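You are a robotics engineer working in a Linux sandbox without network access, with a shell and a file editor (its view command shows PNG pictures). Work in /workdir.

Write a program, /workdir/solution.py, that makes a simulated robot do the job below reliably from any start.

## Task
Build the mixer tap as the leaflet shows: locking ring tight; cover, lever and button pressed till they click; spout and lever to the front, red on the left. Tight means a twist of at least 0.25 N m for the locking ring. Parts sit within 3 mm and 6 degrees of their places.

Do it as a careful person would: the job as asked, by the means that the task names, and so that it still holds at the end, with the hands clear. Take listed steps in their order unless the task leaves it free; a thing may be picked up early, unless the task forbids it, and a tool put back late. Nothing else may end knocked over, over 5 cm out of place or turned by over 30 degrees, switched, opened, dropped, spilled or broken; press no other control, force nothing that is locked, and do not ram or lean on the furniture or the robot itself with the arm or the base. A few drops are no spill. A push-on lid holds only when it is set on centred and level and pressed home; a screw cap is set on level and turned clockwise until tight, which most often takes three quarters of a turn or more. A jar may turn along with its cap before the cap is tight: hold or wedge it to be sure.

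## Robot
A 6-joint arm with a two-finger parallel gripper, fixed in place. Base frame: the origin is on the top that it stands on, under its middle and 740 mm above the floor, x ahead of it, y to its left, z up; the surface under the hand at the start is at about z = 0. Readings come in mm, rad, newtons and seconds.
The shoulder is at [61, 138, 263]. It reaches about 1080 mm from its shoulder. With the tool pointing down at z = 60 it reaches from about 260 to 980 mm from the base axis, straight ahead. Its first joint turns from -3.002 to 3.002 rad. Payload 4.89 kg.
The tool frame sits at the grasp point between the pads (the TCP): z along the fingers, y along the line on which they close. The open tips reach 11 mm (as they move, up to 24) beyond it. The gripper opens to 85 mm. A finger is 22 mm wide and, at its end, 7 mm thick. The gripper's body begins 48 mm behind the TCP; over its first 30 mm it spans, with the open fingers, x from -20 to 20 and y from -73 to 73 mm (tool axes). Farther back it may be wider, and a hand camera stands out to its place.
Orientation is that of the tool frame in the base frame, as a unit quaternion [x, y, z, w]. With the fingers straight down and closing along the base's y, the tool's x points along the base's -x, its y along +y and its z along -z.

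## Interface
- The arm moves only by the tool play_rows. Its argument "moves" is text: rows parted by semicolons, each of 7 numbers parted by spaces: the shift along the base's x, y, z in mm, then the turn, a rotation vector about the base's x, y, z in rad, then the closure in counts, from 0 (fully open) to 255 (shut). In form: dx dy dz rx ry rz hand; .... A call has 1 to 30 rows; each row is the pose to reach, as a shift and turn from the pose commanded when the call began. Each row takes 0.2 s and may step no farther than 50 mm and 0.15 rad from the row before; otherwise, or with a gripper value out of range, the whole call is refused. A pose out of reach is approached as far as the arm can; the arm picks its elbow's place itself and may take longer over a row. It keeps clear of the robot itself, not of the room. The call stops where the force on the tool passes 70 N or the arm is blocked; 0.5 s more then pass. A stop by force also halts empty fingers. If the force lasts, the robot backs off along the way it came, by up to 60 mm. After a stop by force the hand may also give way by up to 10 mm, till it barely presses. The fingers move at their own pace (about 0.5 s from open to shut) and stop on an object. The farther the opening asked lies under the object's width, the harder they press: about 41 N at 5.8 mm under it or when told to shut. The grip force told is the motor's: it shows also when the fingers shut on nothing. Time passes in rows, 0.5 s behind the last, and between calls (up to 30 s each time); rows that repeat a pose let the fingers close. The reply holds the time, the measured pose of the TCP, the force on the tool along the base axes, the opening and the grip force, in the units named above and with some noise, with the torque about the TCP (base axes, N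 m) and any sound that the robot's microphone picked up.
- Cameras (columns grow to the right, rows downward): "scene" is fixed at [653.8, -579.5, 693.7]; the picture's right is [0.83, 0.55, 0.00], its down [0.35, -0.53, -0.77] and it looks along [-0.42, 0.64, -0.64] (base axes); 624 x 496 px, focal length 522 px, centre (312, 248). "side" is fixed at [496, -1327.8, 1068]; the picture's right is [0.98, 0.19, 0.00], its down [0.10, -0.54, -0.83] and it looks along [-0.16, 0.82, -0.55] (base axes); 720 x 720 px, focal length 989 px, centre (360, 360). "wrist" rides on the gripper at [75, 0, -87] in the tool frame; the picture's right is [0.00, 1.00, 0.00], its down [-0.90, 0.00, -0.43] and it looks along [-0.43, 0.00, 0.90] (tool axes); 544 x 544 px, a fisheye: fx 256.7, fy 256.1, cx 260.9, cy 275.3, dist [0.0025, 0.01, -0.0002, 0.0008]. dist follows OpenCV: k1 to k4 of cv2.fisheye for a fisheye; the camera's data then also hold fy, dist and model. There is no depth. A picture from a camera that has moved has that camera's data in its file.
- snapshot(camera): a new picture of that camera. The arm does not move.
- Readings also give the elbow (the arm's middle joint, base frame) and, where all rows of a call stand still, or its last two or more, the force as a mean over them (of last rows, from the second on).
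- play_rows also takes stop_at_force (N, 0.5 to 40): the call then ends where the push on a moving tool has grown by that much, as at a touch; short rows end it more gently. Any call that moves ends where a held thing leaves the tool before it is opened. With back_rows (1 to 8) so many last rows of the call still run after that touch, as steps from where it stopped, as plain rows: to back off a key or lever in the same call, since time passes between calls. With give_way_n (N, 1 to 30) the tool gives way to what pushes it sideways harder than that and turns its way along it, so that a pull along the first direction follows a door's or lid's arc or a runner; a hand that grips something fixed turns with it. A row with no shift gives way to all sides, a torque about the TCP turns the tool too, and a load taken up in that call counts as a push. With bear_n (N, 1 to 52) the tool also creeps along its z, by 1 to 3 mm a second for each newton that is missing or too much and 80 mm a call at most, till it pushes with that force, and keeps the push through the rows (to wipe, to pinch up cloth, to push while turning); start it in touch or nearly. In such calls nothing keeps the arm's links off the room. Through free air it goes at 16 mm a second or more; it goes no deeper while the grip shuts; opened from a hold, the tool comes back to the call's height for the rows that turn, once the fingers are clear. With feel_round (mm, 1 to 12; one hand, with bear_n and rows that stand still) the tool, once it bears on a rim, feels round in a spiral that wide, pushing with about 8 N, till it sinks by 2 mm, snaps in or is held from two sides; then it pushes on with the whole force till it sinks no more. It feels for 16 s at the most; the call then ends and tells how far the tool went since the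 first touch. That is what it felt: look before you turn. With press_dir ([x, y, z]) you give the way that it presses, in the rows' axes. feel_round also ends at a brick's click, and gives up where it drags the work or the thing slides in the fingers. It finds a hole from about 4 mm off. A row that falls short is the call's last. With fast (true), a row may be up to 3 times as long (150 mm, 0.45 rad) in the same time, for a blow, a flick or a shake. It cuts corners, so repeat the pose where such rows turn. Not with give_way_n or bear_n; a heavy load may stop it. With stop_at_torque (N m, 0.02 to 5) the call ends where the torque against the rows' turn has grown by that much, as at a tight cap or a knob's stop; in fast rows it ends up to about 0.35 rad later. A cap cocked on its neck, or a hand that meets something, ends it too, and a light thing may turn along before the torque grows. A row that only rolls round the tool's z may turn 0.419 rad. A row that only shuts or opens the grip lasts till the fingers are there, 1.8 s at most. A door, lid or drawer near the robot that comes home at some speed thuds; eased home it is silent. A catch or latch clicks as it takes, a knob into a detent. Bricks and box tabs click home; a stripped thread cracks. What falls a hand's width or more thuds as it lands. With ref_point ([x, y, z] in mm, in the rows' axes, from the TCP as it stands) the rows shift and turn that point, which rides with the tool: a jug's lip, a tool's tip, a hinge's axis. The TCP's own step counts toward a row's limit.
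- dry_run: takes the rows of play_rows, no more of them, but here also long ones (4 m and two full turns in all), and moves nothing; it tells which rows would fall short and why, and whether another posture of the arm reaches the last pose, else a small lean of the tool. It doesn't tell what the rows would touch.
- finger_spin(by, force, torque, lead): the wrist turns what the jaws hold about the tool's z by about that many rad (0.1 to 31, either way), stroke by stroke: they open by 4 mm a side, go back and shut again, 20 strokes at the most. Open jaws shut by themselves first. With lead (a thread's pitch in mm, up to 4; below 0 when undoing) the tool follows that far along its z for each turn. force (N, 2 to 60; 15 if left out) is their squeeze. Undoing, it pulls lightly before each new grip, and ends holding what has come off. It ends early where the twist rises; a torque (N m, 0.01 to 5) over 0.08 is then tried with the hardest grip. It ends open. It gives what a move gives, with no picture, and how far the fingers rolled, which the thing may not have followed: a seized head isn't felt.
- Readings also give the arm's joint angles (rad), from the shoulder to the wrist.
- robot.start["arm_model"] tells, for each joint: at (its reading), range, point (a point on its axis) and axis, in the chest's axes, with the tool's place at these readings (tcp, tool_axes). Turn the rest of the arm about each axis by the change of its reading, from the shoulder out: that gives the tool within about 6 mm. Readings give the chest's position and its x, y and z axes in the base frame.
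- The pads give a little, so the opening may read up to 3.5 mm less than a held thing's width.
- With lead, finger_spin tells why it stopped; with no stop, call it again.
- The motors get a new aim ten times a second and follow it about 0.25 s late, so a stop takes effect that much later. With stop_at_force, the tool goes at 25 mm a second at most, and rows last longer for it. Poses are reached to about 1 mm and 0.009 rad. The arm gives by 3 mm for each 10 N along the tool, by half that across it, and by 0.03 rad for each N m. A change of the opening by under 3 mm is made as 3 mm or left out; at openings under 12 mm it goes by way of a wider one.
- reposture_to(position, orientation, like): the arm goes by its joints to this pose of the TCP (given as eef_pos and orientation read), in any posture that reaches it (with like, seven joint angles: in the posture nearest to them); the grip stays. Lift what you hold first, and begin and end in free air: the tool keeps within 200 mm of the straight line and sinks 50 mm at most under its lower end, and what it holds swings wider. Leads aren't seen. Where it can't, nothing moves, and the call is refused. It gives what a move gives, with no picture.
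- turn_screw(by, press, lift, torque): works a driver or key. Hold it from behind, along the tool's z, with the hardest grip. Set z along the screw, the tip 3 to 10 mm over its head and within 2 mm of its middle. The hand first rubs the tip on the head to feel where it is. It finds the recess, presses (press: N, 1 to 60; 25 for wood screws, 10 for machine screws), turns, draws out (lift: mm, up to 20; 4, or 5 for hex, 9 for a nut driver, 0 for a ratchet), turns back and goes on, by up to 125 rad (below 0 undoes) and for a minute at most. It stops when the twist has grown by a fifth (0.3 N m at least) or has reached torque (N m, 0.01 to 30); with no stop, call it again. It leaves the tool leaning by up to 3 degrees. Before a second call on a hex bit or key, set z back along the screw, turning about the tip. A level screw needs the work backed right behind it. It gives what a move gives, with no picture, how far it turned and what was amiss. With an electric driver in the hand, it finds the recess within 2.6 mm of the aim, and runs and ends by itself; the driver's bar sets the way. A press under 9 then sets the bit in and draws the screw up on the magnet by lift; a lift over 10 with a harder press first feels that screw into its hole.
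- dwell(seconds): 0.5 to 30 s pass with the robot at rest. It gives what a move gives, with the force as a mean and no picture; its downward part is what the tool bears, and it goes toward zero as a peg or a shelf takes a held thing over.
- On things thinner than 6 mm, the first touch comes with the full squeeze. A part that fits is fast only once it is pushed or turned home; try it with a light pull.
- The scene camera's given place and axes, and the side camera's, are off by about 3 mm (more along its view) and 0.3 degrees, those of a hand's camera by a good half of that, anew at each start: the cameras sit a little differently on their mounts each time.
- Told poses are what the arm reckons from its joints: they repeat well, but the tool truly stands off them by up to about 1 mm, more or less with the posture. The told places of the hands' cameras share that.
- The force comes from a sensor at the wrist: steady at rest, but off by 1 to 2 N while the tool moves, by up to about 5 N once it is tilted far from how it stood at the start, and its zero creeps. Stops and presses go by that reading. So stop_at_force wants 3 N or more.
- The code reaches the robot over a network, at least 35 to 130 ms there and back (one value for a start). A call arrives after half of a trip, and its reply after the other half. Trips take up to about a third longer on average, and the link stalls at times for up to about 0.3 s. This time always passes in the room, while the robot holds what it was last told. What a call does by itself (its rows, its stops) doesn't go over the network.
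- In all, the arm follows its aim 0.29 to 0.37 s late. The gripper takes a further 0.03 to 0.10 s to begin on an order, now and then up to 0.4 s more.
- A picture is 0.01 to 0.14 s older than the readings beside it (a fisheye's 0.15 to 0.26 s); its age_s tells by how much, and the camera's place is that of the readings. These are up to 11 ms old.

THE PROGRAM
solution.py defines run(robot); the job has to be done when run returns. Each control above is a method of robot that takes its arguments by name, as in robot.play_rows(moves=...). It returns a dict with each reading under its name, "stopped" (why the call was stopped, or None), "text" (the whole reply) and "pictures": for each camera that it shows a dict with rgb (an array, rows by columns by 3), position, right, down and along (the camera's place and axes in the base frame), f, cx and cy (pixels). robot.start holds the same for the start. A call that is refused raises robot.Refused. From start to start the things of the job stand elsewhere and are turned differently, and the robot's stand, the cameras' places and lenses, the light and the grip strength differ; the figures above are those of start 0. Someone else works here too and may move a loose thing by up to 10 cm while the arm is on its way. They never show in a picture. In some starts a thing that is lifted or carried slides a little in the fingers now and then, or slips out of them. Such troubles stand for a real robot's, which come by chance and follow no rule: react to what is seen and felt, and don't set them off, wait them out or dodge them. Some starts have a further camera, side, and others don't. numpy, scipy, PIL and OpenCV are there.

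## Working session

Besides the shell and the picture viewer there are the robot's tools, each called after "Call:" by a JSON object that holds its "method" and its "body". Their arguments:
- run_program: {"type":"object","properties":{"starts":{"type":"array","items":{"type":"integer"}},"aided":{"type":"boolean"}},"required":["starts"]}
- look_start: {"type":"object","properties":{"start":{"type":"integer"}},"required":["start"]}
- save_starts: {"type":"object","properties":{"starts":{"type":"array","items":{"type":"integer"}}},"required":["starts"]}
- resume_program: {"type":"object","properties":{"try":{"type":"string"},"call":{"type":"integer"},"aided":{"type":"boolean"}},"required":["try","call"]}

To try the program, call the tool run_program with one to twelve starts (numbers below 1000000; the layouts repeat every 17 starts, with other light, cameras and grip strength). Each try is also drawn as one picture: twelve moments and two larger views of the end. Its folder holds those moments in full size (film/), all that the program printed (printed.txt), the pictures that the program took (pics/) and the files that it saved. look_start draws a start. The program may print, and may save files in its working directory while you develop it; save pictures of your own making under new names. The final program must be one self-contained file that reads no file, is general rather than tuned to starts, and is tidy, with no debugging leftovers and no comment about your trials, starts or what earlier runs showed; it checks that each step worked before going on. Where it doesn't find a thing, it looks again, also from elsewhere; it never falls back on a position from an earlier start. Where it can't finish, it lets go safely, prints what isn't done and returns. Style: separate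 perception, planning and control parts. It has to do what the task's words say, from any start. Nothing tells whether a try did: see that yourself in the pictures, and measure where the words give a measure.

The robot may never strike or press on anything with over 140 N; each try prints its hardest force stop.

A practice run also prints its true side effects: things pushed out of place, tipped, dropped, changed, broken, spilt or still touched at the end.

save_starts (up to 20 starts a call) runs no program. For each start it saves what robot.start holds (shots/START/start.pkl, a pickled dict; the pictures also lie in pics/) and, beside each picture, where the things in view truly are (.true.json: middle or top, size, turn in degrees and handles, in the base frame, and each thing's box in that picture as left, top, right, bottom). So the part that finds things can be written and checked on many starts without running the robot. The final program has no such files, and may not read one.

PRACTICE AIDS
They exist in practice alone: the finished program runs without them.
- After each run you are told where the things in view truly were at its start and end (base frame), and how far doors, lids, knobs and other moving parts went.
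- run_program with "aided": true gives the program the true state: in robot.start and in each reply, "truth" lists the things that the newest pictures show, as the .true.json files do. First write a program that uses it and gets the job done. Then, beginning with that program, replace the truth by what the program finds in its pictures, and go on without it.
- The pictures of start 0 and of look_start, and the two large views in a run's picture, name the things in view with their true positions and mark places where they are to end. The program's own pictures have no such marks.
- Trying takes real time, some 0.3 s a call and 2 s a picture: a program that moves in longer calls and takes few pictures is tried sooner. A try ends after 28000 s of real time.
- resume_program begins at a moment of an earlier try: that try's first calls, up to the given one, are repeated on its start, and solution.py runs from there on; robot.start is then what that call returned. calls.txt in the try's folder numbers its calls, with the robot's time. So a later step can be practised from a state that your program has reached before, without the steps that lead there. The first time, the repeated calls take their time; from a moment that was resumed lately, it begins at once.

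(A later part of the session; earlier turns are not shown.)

View /workdir/pics/m_scene0.png

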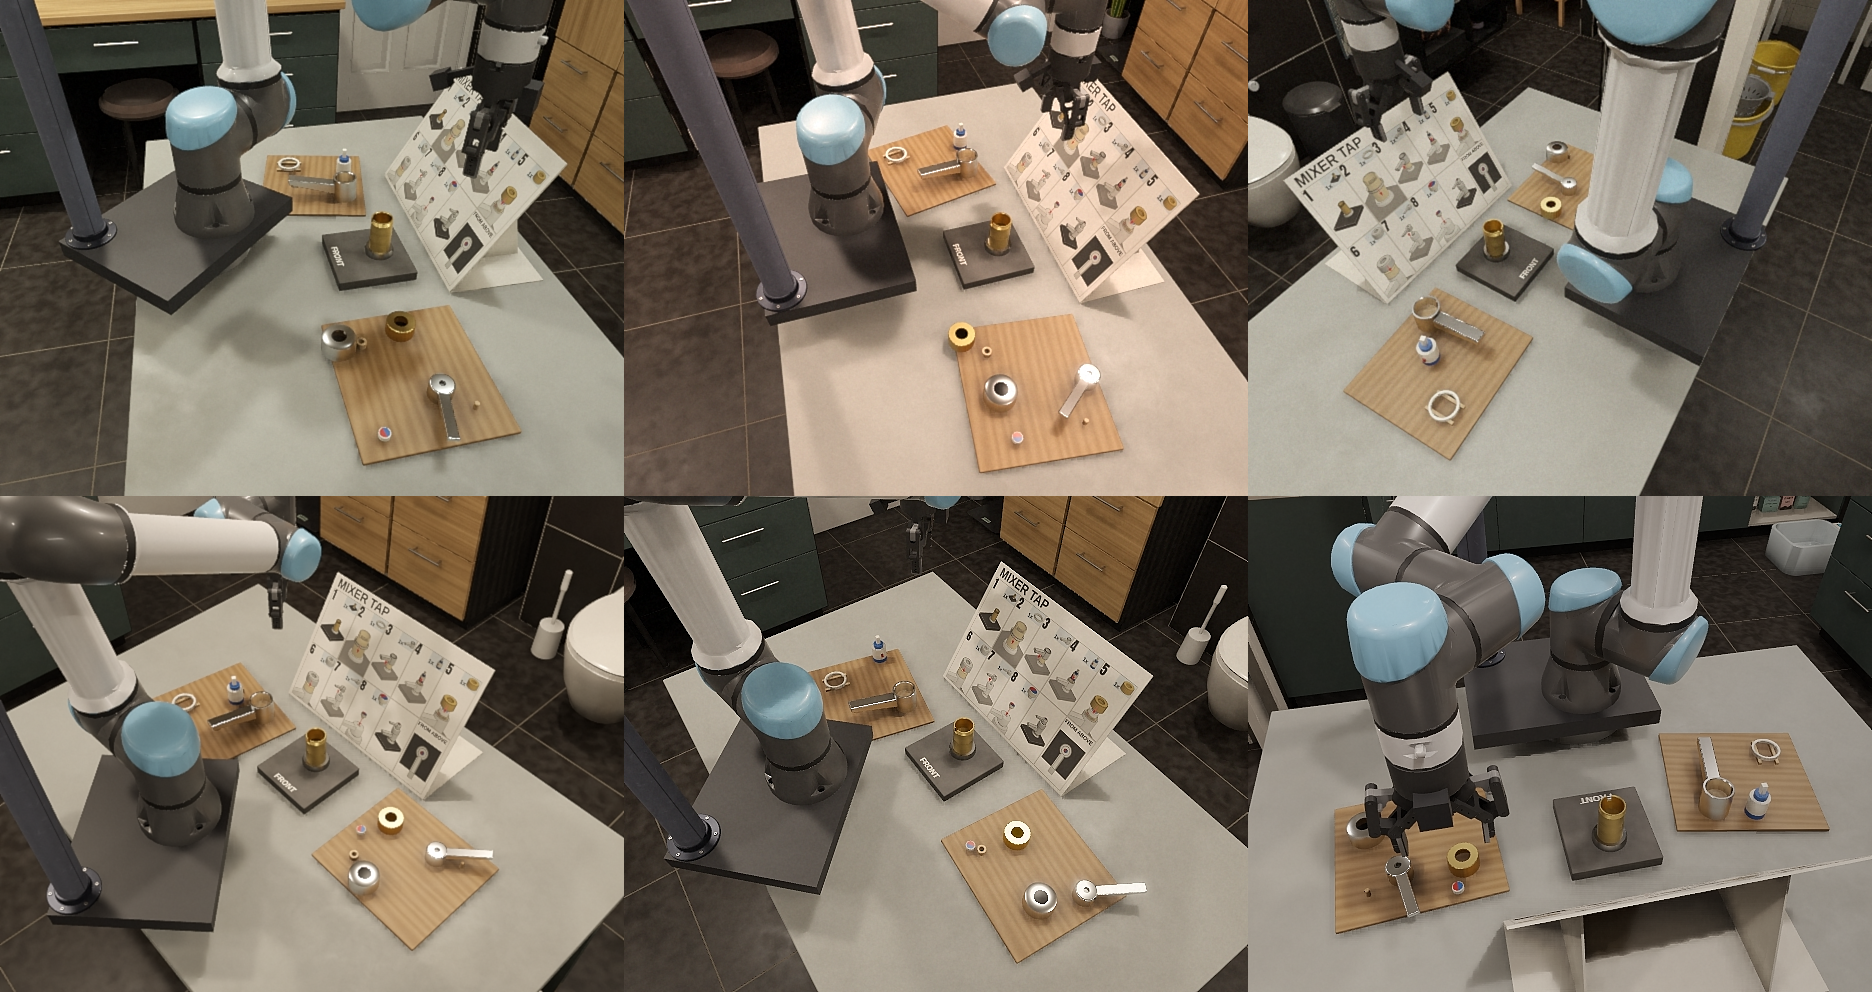

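View /workdir/pics/m_scene1.png

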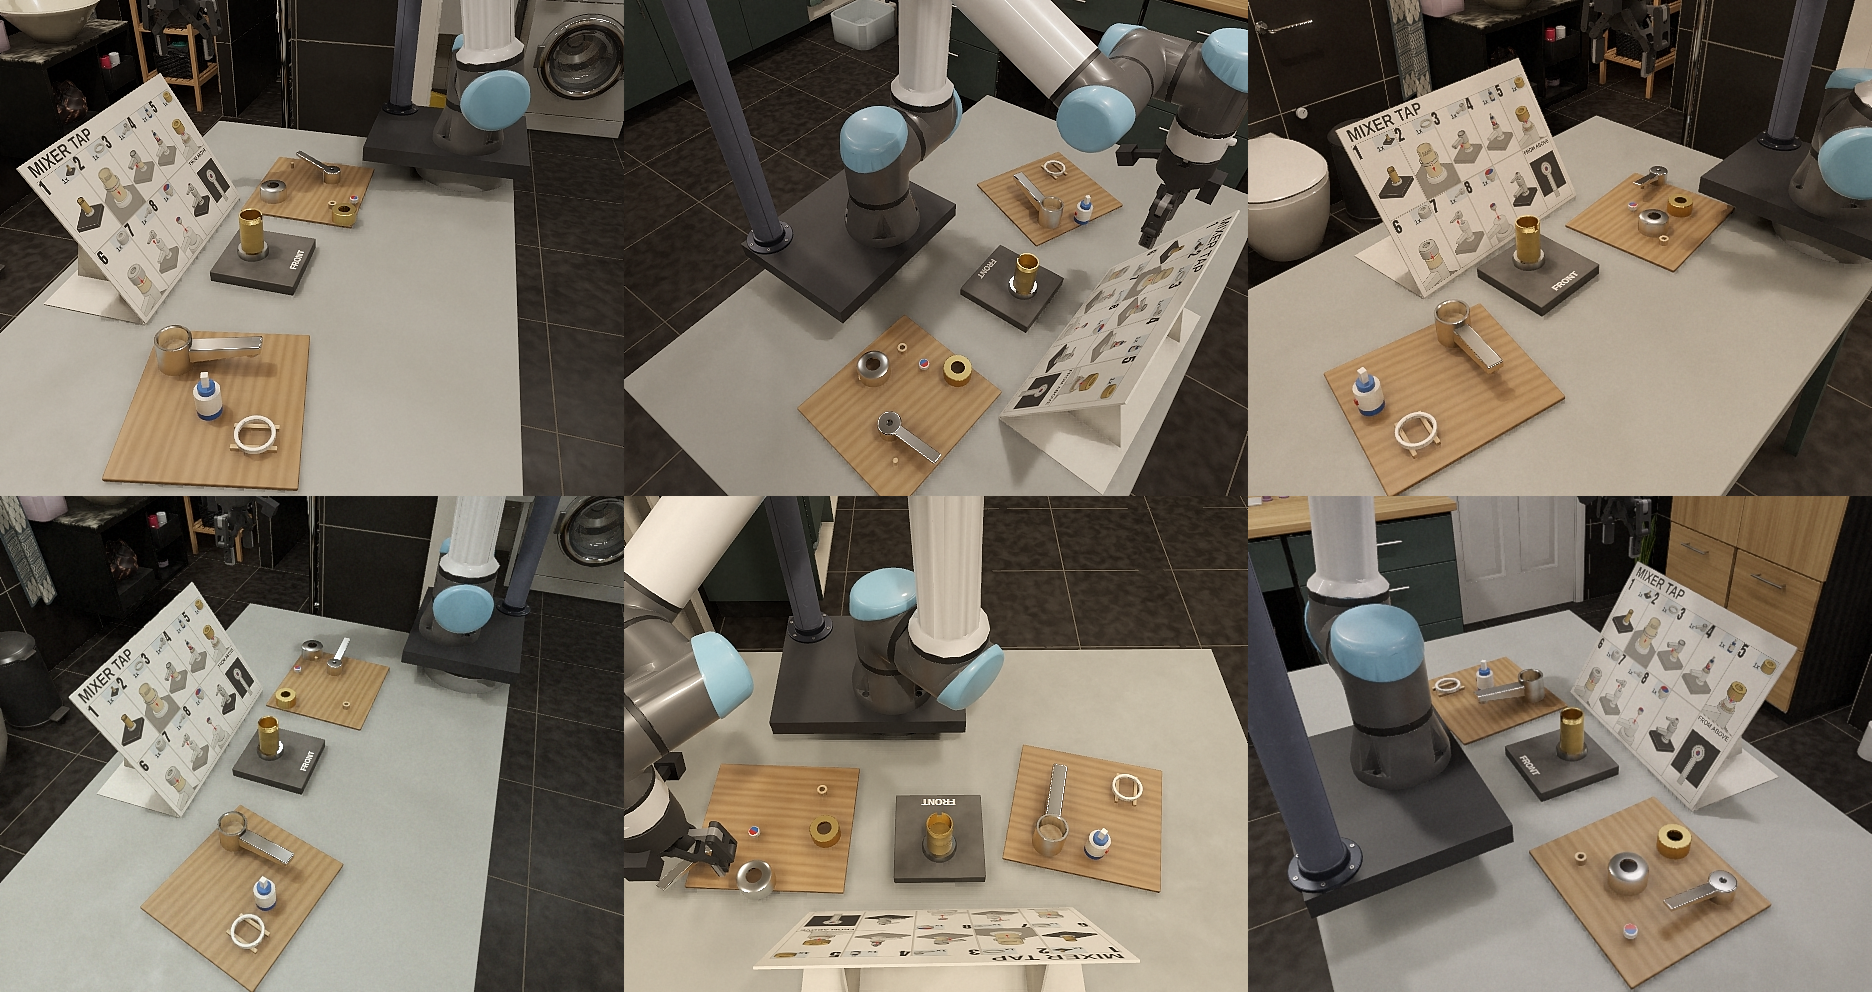

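View /workdir/pics/m_scene2.png

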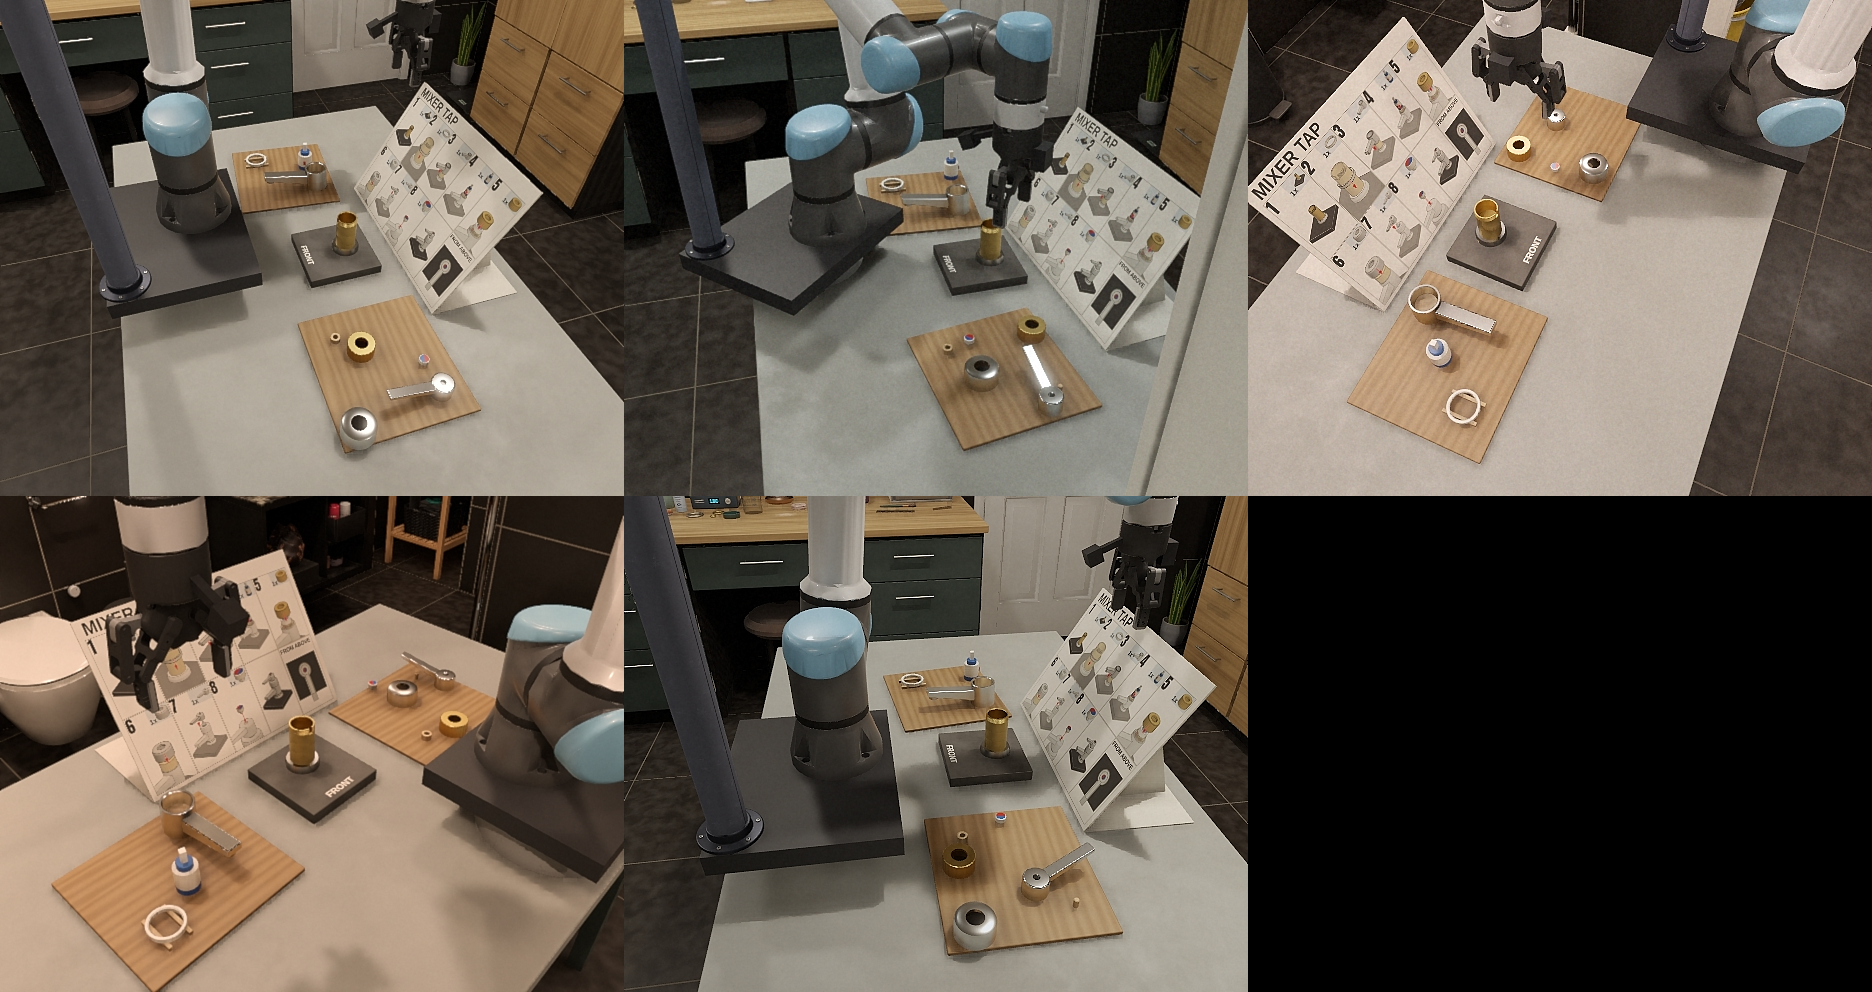

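```bash
mkdir -p /workdir/dev; cd /workdir; cat > dev/base.py <<'EOF'
import numpy as np, json, pickle
from scipy.spatial.transform import Rotation as Rot
import cv2

def down(yaw):
    """Tool pointing down, tool x at the given heading."""
    c,s=np.cos(yaw),np.sin(yaw)
    return np.array([[c,s,0],[s,-c,0],[0,0,-1.]])

class Arm:
    def __init__(s,robot):
        s.r=robot; s.last=robot.start
        s.p=np.array(s.last['eef_pos'],float); s.R=Rot.from_quat(s.last['orientation']).as_matrix()
        s.hand=0; s.n=0
    def meas(s):
        return np.array(s.last['eef_pos'],float),Rot.from_quat(s.last['orientation']).as_matrix()
    def sync(s):
        s.p,s.R=s.meas()
    def play(s,poses,**kw):
        rows=[]
        for p,R,h in poses:
            rv=Rot.from_matrix(R@s.R.T).as_rotvec()
            rows.append(' '.join('%.2f'%v for v in p-s.p)+' '+' '.join('%.5f'%v for v in rv)+' %d'%h)
        s.last=s.r.play_rows(moves='; '.join(rows),**kw)
        s.p,s.R,s.hand=np.array(poses[-1][0],float),poses[-1][1],poses[-1][2]
        if s.last['stopped']:
            s.sync()
        return s.last
    def go(s,p=None,R=None,hand=None,step=40,turn=0.13,hold=0,**kw):
        p=s.p if p is None else np.array(p,float); R=s.R if R is None else R; hand=s.hand if hand is None else hand
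        rv=Rot.from_matrix(R@s.R.T).as_rotvec()
        n=int(max(1,np.ceil(np.linalg.norm(p-s.p)/step),np.ceil(np.linalg.norm(rv)/turn)))
        ps=[(s.p+(p-s.p)*k/n,Rot.from_rotvec(rv*k/n).as_matrix()@s.R,hand) for k in range(1,n+1)]
        ps+=[ps[-1]]*hold
        while ps:
            k=20 if len(ps)>24 else len(ps)
            r=s.play(ps[:k],**kw); ps=ps[k:]
            if r['stopped']: print('STOP',r['stopped']); break
        return s.last
    def snap(s,cam='wrist'):
        s.last=s.r.snapshot(camera=cam)
        return s.last['pictures'][cam]
CAMP=np.array([75.,0,-87])
def look_pose(target,dist,az,elev):
    """camera looks at target from dist; az heading of view direction, elev angle below the horizon."""
    a=np.array([np.cos(az)*np.cos(elev),np.sin(az)*np.cos(elev),-np.sin(elev)])
    right=np.array([np.sin(az),-np.cos(az),0])
    dn=np.cross(a,right)
    C=np.array([right,dn,a]).T
    T=np.array([[0,1,0],[-0.9036,0,-0.4285],[-0.4285,0,0.9036]]).T
    R=C@T.T
    u,_,v=np.linalg.svd(R);R=u@v
    return np.array(target)-a*dist-R@CAMP,R
EOF
cat dev/base.py > solution.py; cat >> solution.py <<'EOF'

def run(robot):
    a=Arm(robot)
    print(robot.start['text'])
    T={t['name']:t for t in robot.start['truth']} if isinstance(robot.start['truth'],list) else robot.start['truth']
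    print(T)
    print([k for k in dir(robot) if not k.startswith('_')])
    # leaflet at start 5: centre 552,0
    r=a.go([400,-260,350])
    print(r['text']); print(r.keys())
    for y,z in ((-140,170),(0,170),(140,170),(140,70),(0,70),(-140,70)):
        x=455+z*0.55
        p,R=look_pose([x,y,z],170,0,np.radians(35))
        # keep the hand above the tap
        print(p)
        p,R=look_pose([x,y,z],190,0,np.radians(50))
        a.go(p+[0,0,0],R)
        a.snap()
        print(a.last['text'])
EOF
```

```text
(no output)
```

Call:
{"method": "look_start", "body": {"start": 5}}

```text
time_s: 0.0
eef_pos: [480.5, -262.6, 257.9]
orientation: [0.0, 1.0, 0.001, 0.0]
wrist_force: [0.0, 0.0, 0.0]
moment: [0.0, 0.0, 0.0]
grip_width: 85.1
gripper_force: 0.1
joint angles: [-0.833, 0.077, 0.0, 1.99, 2.066, 1.569, -0.833]
elbow: [87.1, -20.1, 687.0]
chest position: [0.1, 0.1, 262.9]
chest axes: [[1.0, 0.0, 0.0], [0.0, 1.0, 0.0], [0.0, 0.0, 1.0]]
pictures: runs/002_start5/pics/000_scene.png, runs/002_start5/pics/000_wrist.png, runs/002_start5/pics/000_side.png
```

```bash
cd /workdir; sed -i 's/right=np.array(\[np.sin(az),-np.cos(az),0\])/right=-np.array([np.sin(az),-np.cos(az),0])/' dev/base.py
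cat dev/base.py > solution.py; cat >> solution.py <<'EOF'

def run(robot):
    a=Arm(robot)
    print(robot.start['text'])
    print(robot.start['truth'])
    print([k for k in dir(robot) if not k.startswith('_')])
    r=a.go([400,-260,350])
    print(r['text']); print(r.keys())
    for y,z in ((-160,185),(-80,185),(0,185),(80,185),(160,185),(160,70),(80,70),(0,70),(-80,70),(-160,70)):
        x=456+z*0.51
        p,R=look_pose([x,y,z],165,0,np.radians(40))
        print(p)
        a.go(p,R)
        a.snap()
        print(a.last['text'])
    a.go([400,-160,300])
    a.go([400,-160,300],down(np.pi))
EOF
```

```text
(no output)
```

Call:
{"method": "run_program", "body": {"starts": [5], "aided": true}}

```text
start 5: the program ran to its end; ended at 17 s after 23 calls; force stops 0; side effects: none; picture: runs/003_start5/film.png
truly, at the start (base frame, mm): slip ring middle [214.0, 328.0, 19.0], turned -101.0 degrees; swivel spout middle [270.0, 188.0, 35.0], turned -101.0 degrees; ceramic cartridge middle [343.0, 247.0, 44.0], turned 175.0 degrees; locking ring middle [346.0, -258.0, 21.0], turned -86.0 degrees; dome cover middle [255.0, -411.0, 23.0], turned -14.0 degrees; tap lever middle [385.0, -347.0, 30.0], turned 104.0 degrees; index button middle [394.0, -270.0, 16.0], turned 93.0 degrees; lever board middle [296.0, -331.0, 11.0], turned -86.0 degrees; leaflet middle [552.0, 0.0, 133.0], turned -90.0 degrees; tap body middle [331.0, -20.0, 53.0], turned -90.0 degrees
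truly, at the end (base frame, mm): slip ring middle [214.0, 328.0, 19.0], turned -101.0 degrees; swivel spout middle [270.0, 188.0, 35.0], turned -101.0 degrees; ceramic cartridge middle [343.0, 247.0, 44.0], turned 175.0 degrees; locking ring middle [346.0, -258.0, 21.0], turned -86.0 degrees; dome cover middle [255.0, -411.0, 23.0], turned -14.0 degrees; tap lever middle [385.0, -347.0, 30.0], turned 104.0 degrees; index button middle [394.0, -270.0, 16.0], turned 93.0 degrees; leaflet middle [552.0, 0.0, 133.0], turned -90.0 degrees; tap body middle [331.0, -20.0, 53.0], turned -90.0 degrees; lever board middle [296.0, -331.0, 11.0], turned -86.0 degrees
], 'size': [52.0, 52.0, 8.0], 'yaw': -101.0, 'tilt': 0, 'foot_top_z': [15.0, 23.0]}, {'name': 'swivel spout', 'centre': [270.0, 188.0, 35.0], 'size': [52.0, 154.0, 56.0], 'yaw': -101.0, 'tilt': 3, 'foot_top_z': [3.0, 66.0]}, {'name': 'ceramic cartridge', 'centre': [343.0, 247.0, 44.0], 'size': [35.0, 38.0, 72.0], 'yaw': 175.0, 'tilt': 0, 'foot_top_z': [8.0, 80.0]}, {'name': 'locking ring', 'centre': [346.0, -258.0, 21.0], 'size': [49.0, 49.0, 25.0], 'yaw': -86.0, 'tilt': 0, 'foot_top_z': [8.0, 33.0]}, {'name': 'dome cover', 'centre': [255.0, -411.0, 23.0], 'size': [57.0, 57.0, 30.0], 'yaw': -14.0, 'tilt': 0, 'foot_top_z': [8.0, 38.0]}, {'name': 'tap lever', 'centre': [385.0, -347.0, 30.0], 'size': [40.0, 120.0, 43.0], 'yaw': 104.0, 'tilt': 0, 'foot_top_z': [8.0, 51.0]}, {'name': 'index button', 'centre': [394.0, -270.0, 16.0], 'size': [18.0, 18.0, 15.0], 'yaw': 93.0, 'tilt': 0, 'foot_top_z': [8.0, 23.0]}, {'name': 'lever board', 'centre': [296.0, -331.0, 11.0], 'size': [260.0, 240.0, 22.0], 'yaw': -86.0, 'tilt': 0, 'foot_top_z': [0.0, 22.0]}, {'name': 'leaflet', 'centre': [552.0, 0.0, 133.0], 'size': [420.0, 193.0, 265.0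], 'yaw': -90.0, 'tilt': 0, 'foot_top_z': [0.0, 265.0]}, {'name': 'tap body', 'centre': [331.0, -20.0, 53.0], 'size': [150.0, 155.0, 105.0], 'yaw': -90.0, 'tilt': 0, 'foot_top_z': [0.0, 105.0]}]
['Refused', 'start']
time_s: 1.5
eef_pos: [400.2, -259.7, 349.9]
orientation: [0.0, 1.0, 0.0, 0.002]
wrist_force: [-1.3, -0.8, -0.3]
moment: [0.13, -0.18, 0.01]
grip_width: 85.1
gripper_force: 0.1
joint angles: [-0.972, -0.18, 0.0, 1.981, 1.803, 1.567, -0.972]
elbow: [23.1, 67.1, 681.0]
joints allow a turn about the tool's z of: [4.014, -2.094]
chest position: [0.1, 0.1, 262.9]
chest axes: [[1.0, 0.0, 0.0], [0.0, 1.0, 0.0], [0.0, 0.0, 1.0]]
dict_keys(['stopped', 'text', 'time_s', 'eef_pos', 'orientation', 'wrist_force', 'moment', 'grip_width', 'gripper_force', 'joint angles', 'elbow', "joints allow a turn about the tool's z of", 'chest position', 'chest axes', 'truth', 'pictures'])
[ 528.38604723 -160.          243.23037198]
taken
[528.38604723 -80.         243.23037198]
taken
[528.38604723   0.         243.23037198]
taken
[528.38604723  80.         243.23037198]
taken
[528.38604723 160.         243.23037198]
taken
[469.73604723 160.         128.23037198]
taken
[469.73604723  80.         128.23037198]
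taken
[469.73604723   0.         128.23037198]
taken
[469.73604723 -80.         128.23037198]
taken
[ 469.73604723 -160.          128.23037198]
taken
```

```bash
cd /workdir; ls runs/003_start5 runs/003_start5/pics; cat runs/003_start5/calls.txt | cut -c1-200 | head -8; python3 -c "
from PIL import Image
import glob
fs=sorted(glob.glob('runs/003_start5/pics/*wrist.png'))
fs=fs[-10:]
for g in range(2):
  im=Image.new('RGB',(1920,1280))
  for j,f in enumerate(fs[g*5:g*5+5]):
    im.paste(Image.open(f).rotate(180).crop((110,100,450,440)).resize((640,640),Image.LANCZOS),((j%3)*640,(j//3)*640))
  im.save(f'pics/leaf{g}.png')
"
```

```text
runs/003_start5:
calls.txt
film
film.png
pics
printed.txt
solution.py

runs/003_start5/pics:
000_scene.json
000_scene.png
000_side.json
000_side.png
000_wrist.json
000_wrist.png
003_wrist.json
003_wrist.png
005_wrist.json
005_wrist.png
008_wrist.json
008_wrist.png
010_wrist.json
010_wrist.png
012_wrist.json
012_wrist.png
014_wrist.json
014_wrist.png
017_wrist.json
017_wrist.png
019_wrist.json
019_wrist.png
021_wrist.json
021_wrist.png
023_wrist.json
023_wrist.png
1 1.5 s play_rows
2 3.1 s play_rows
3 3.2 s snapshot
4 4.3 s play_rows
5 4.4 s snapshot
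6 5.5 s play_rows
7 5.6 s snapshot
8 6.7 s play_rows
```

View /workdir/pics/leaf0.png

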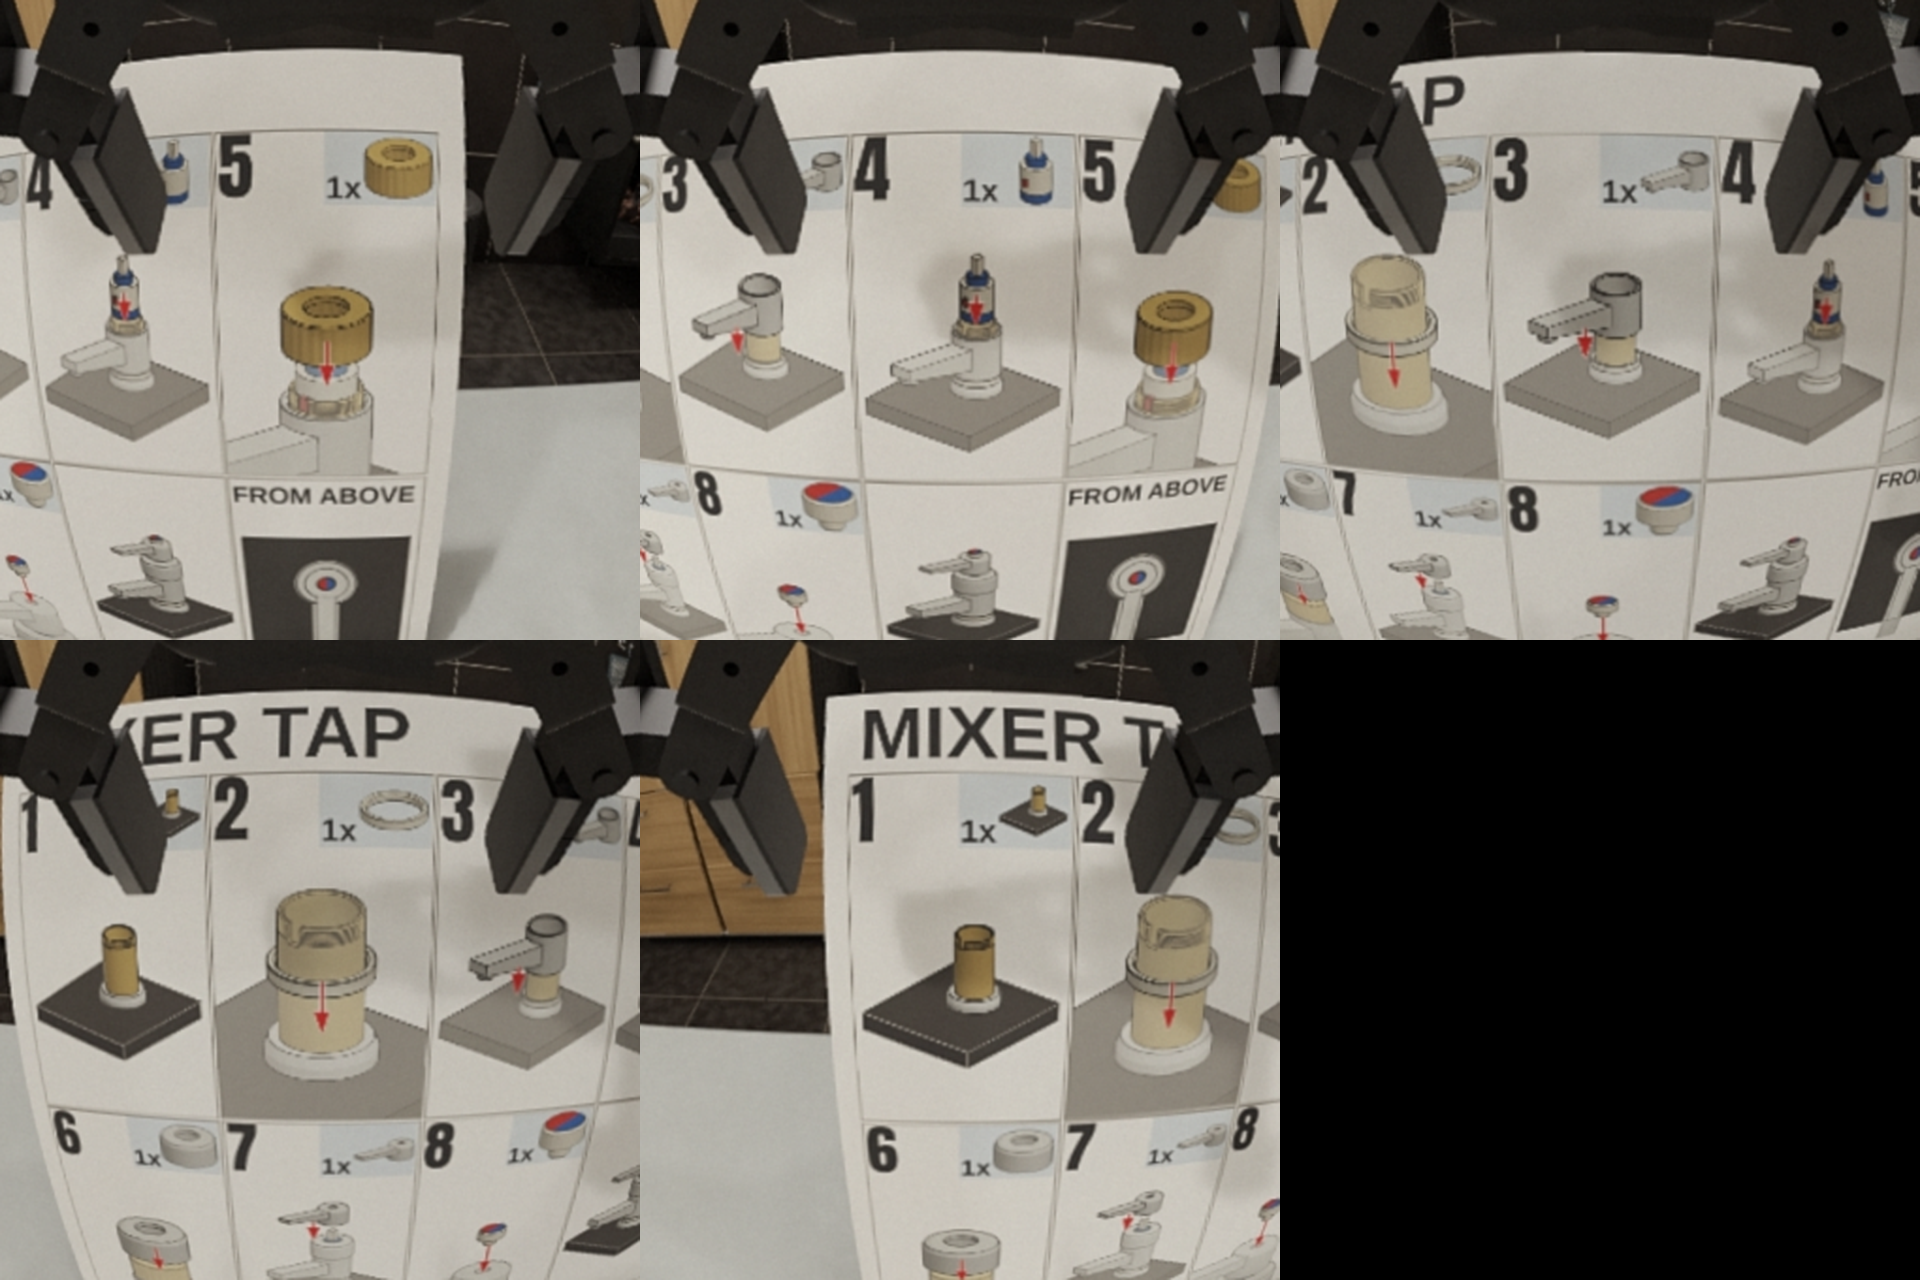

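View /workdir/pics/leaf1.png

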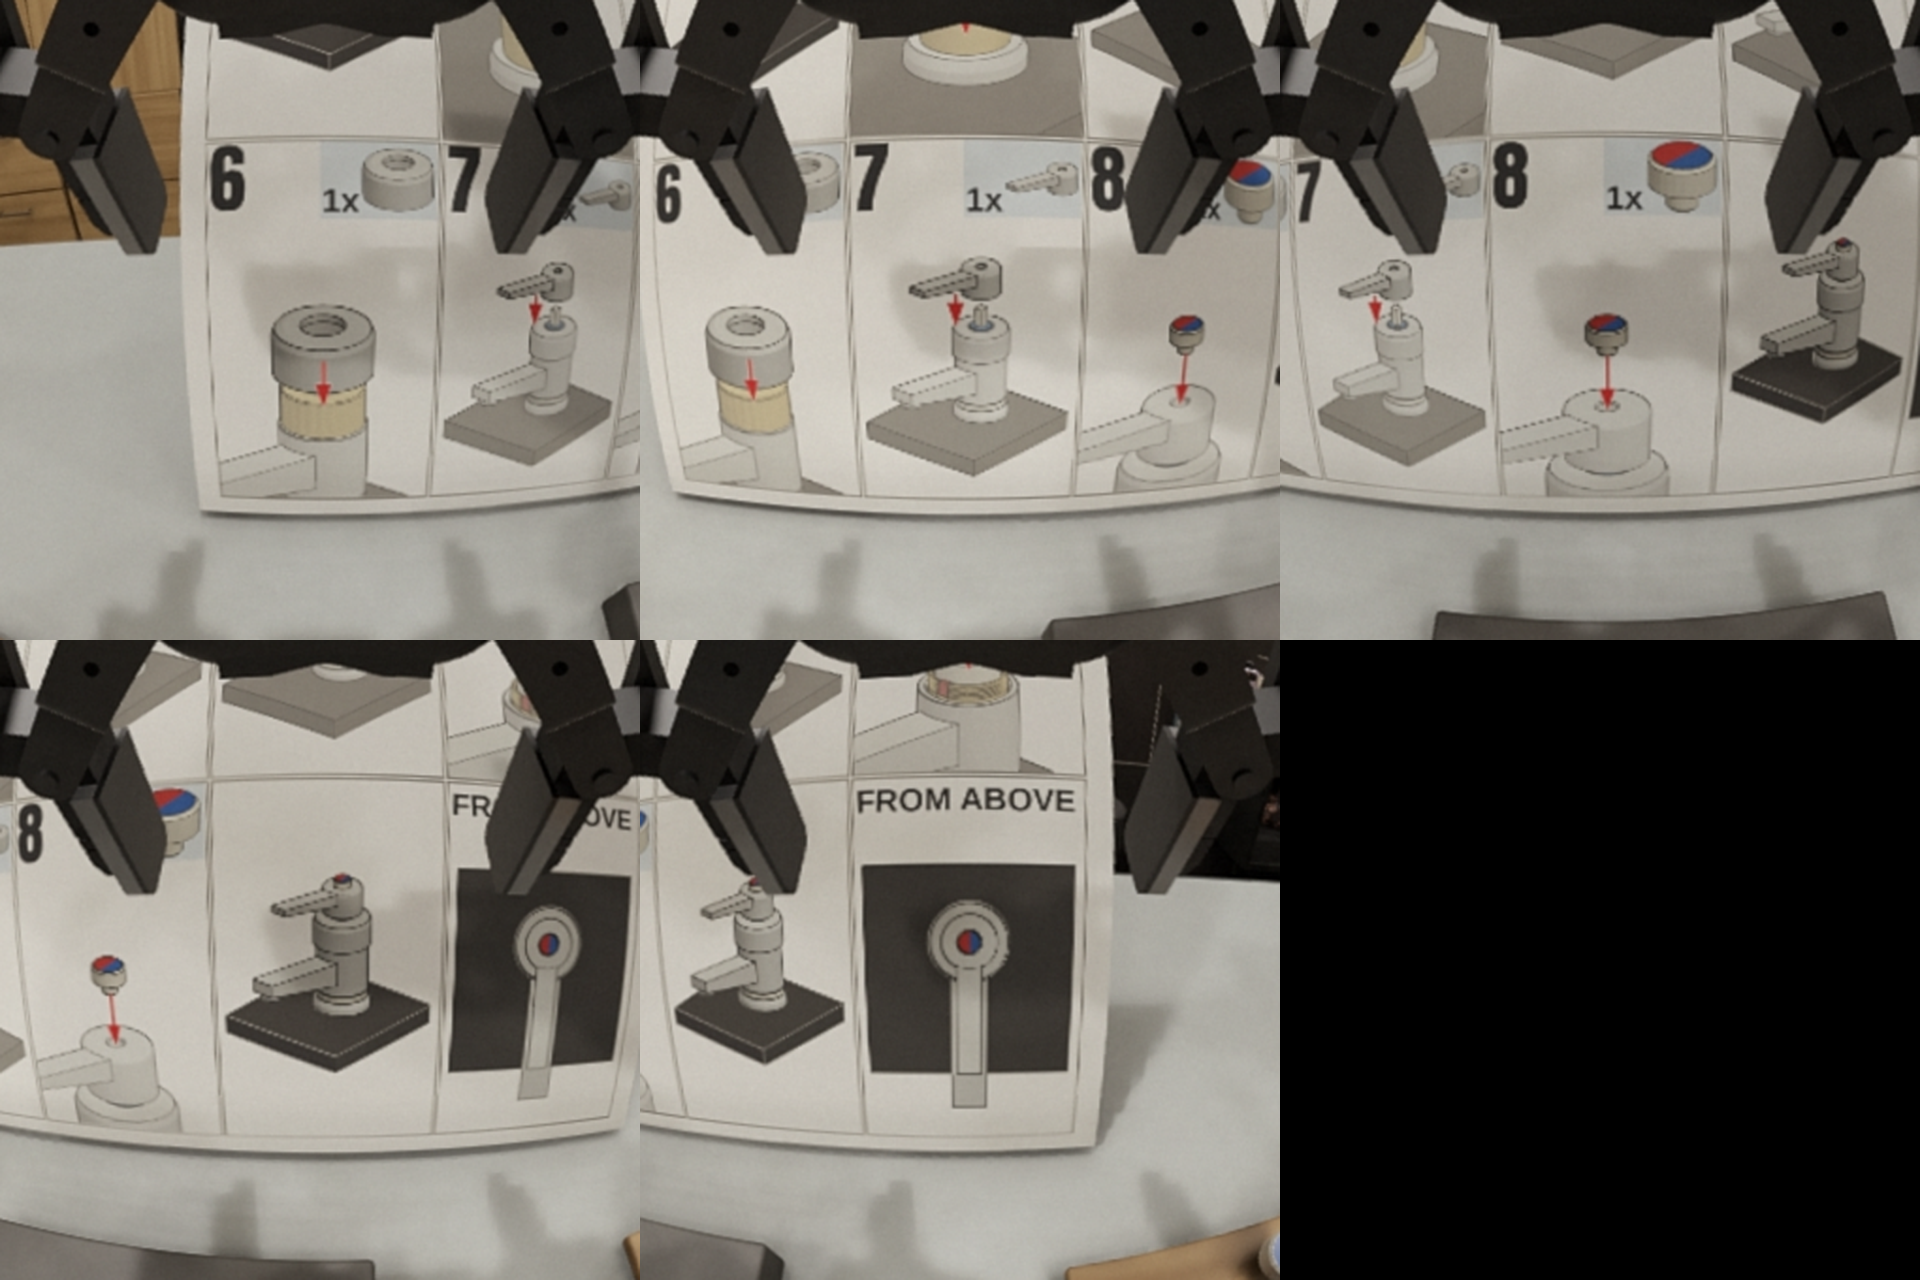

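```bash
cd /workdir; 
cat dev/base.py > solution.py; cat >> solution.py <<'EOF'

def run(robot):
    a=Arm(robot)
    T={t['name']:t for t in robot.start['truth']}
    a.go([400,-260,300])
    def view(t,dist,az,el):
        p,R=look_pose(t,dist,np.radians(az),np.radians(el))
        print(t,az,el,p)
        a.go(p,R,hold=1)
        a.snap()
    def up(z=250):
        a.go([a.p[0],a.p[1],z])
    view([385,-347,30],165,0,65)
    view([385,-347,30],165,0,90)
    view([394,-270,20],140,0,65)
    view([346,-258,30],140,0,65)
    view([346,-258,30],150,0,90)
    view([255,-411,30],150,0,65)
    view([255,-411,30],150,0,90)
    up()
    view([350,-20,105],150,0,65)
    view([350,-20,105],150,0,90)
    view([350,-20,90],170,0,45)
    up()
    view([343,247,60],160,0,65)
    view([343,247,70],150,0,90)
    view([343,247,60],160,-60,50)
    view([343,247,60],160,-90,40)
    up()
    view([280,188,50],170,0,65)
    view([280,188,50],170,0,90)
    view([214,328,23],140,0,65)
    view([214,328,23],140,0,90)
    up()
EOF
```

```text
(no output)
```

Call:
{"method": "run_program", "body": {"starts": [5], "aided": true}}

```text
start 5: the program ran to its end; ended at 45 s after 41 calls; force stops 0; side effects: none; picture: runs/004_start5/film.png
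truly, at the start (base frame, mm): slip ring middle [214.0, 328.0, 19.0], turned -101.0 degrees; swivel spout middle [270.0, 188.0, 35.0], turned -101.0 degrees; ceramic cartridge middle [343.0, 247.0, 44.0], turned 175.0 degrees; locking ring middle [346.0, -258.0, 21.0], turned -86.0 degrees; dome cover middle [255.0, -411.0, 23.0], turned -14.0 degrees; tap lever middle [385.0, -347.0, 30.0], turned 104.0 degrees; index button middle [394.0, -270.0, 16.0], turned 93.0 degrees; lever board middle [296.0, -331.0, 11.0], turned -86.0 degrees; leaflet middle [552.0, 0.0, 133.0], turned -90.0 degrees; tap body middle [331.0, -20.0, 53.0], turned -90.0 degrees
truly, at the end (base frame, mm): slip ring middle [214.0, 328.0, 19.0], turned -101.0 degrees; swivel spout middle [270.0, 188.0, 35.0], turned -101.0 degrees; ceramic cartridge middle [343.0, 247.0, 44.0], turned 175.0 degrees; locking ring middle [346.0, -258.0, 21.0], turned -86.0 degrees; dome cover middle [255.0, -411.0, 23.0], turned -14.0 degrees; tap lever middle [385.0, -347.0, 30.0], turned 104.0 degrees; index button middle [394.0, -270.0, 16.0], turned 93.0 degrees; spout board middle [259.0, 252.0, 19.0], turned -101.0 degrees; tap body middle [331.0, -20.0, 53.0], turned -90.0 degrees
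[385, -347, 30] 0 65 [ 389.70311716 -347.           92.0570071 ]
[385, -347, 30] 0 90 [ 415.48889617 -347.           84.25512558]
[394, -270, 20] 0 65 [ 409.2685737  -270.           59.39931243]
[346, -258, 30] 0 65 [ 361.2685737  -258.           69.39931243]
[346, -258, 30] 0 90 [ 376.48889617 -258.           69.25512558]
[255, -411, 30] 0 65 [ 266.04239108 -411.           78.4623903 ]
[255, -411, 30] 0 90 [ 285.48889617 -411.           69.25512558]
[350, -20, 105] 0 65 [361.04239108 -20.         153.4623903 ]
[350, -20, 105] 0 90 [380.48889617 -20.         144.25512558]
[350, -20, 90] 0 45 [329.65920412 -20.         153.45860635]
[343, 247, 60] 0 65 [349.81620847 247.         117.52546817]
[343, 247, 70] 0 90 [373.48889617 247.         109.25512558]
[343, 247, 60] -60 50 [338.84763253 254.19211144 117.32949994]
[343, 247, 60] -90 40 [343.         265.13373055 115.01643393]
[280, 188, 50] 0 65 [282.59002585 188.         116.58854604]
[280, 188, 50] 0 90 [310.48889617 188.         109.25512558]
[214, 328, 23] 0 65 [229.2685737  328.          62.39931243]
[214, 328, 23] 0 90 [244.48889617 328.          52.25512558]
```

```bash
cd /workdir; cat > dev/mont.py <<'EOF'
import sys,glob
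from PIL import Image,ImageDraw
def mont(fs,out,crop=(150,165,370,385),size=600,cols=3):
    rows=(len(fs)+cols-1)//cols
    im=Image.new('RGB',(size*cols,size*rows))
    for j,f in enumerate(fs):
        t=Image.open(f).convert('RGB').crop(crop).resize((size,size),Image.LANCZOS)
        ImageDraw.Draw(t).text((4,4),f[-30:],fill=(255,0,255))
        im.paste(t,((j%cols)*size,(j//cols)*size))
    im.save(out)
EOF
python3 -c "
import sys;sys.path.insert(0,'dev')
from mont import *
fs=sorted(glob.glob('runs/004_start5/pics/*wrist.png'))[1:]
print(len(fs))
for g in range(3): mont(fs[g*6:g*6+6],f'pics/cl{g}.png')
"
```

```text
18
```

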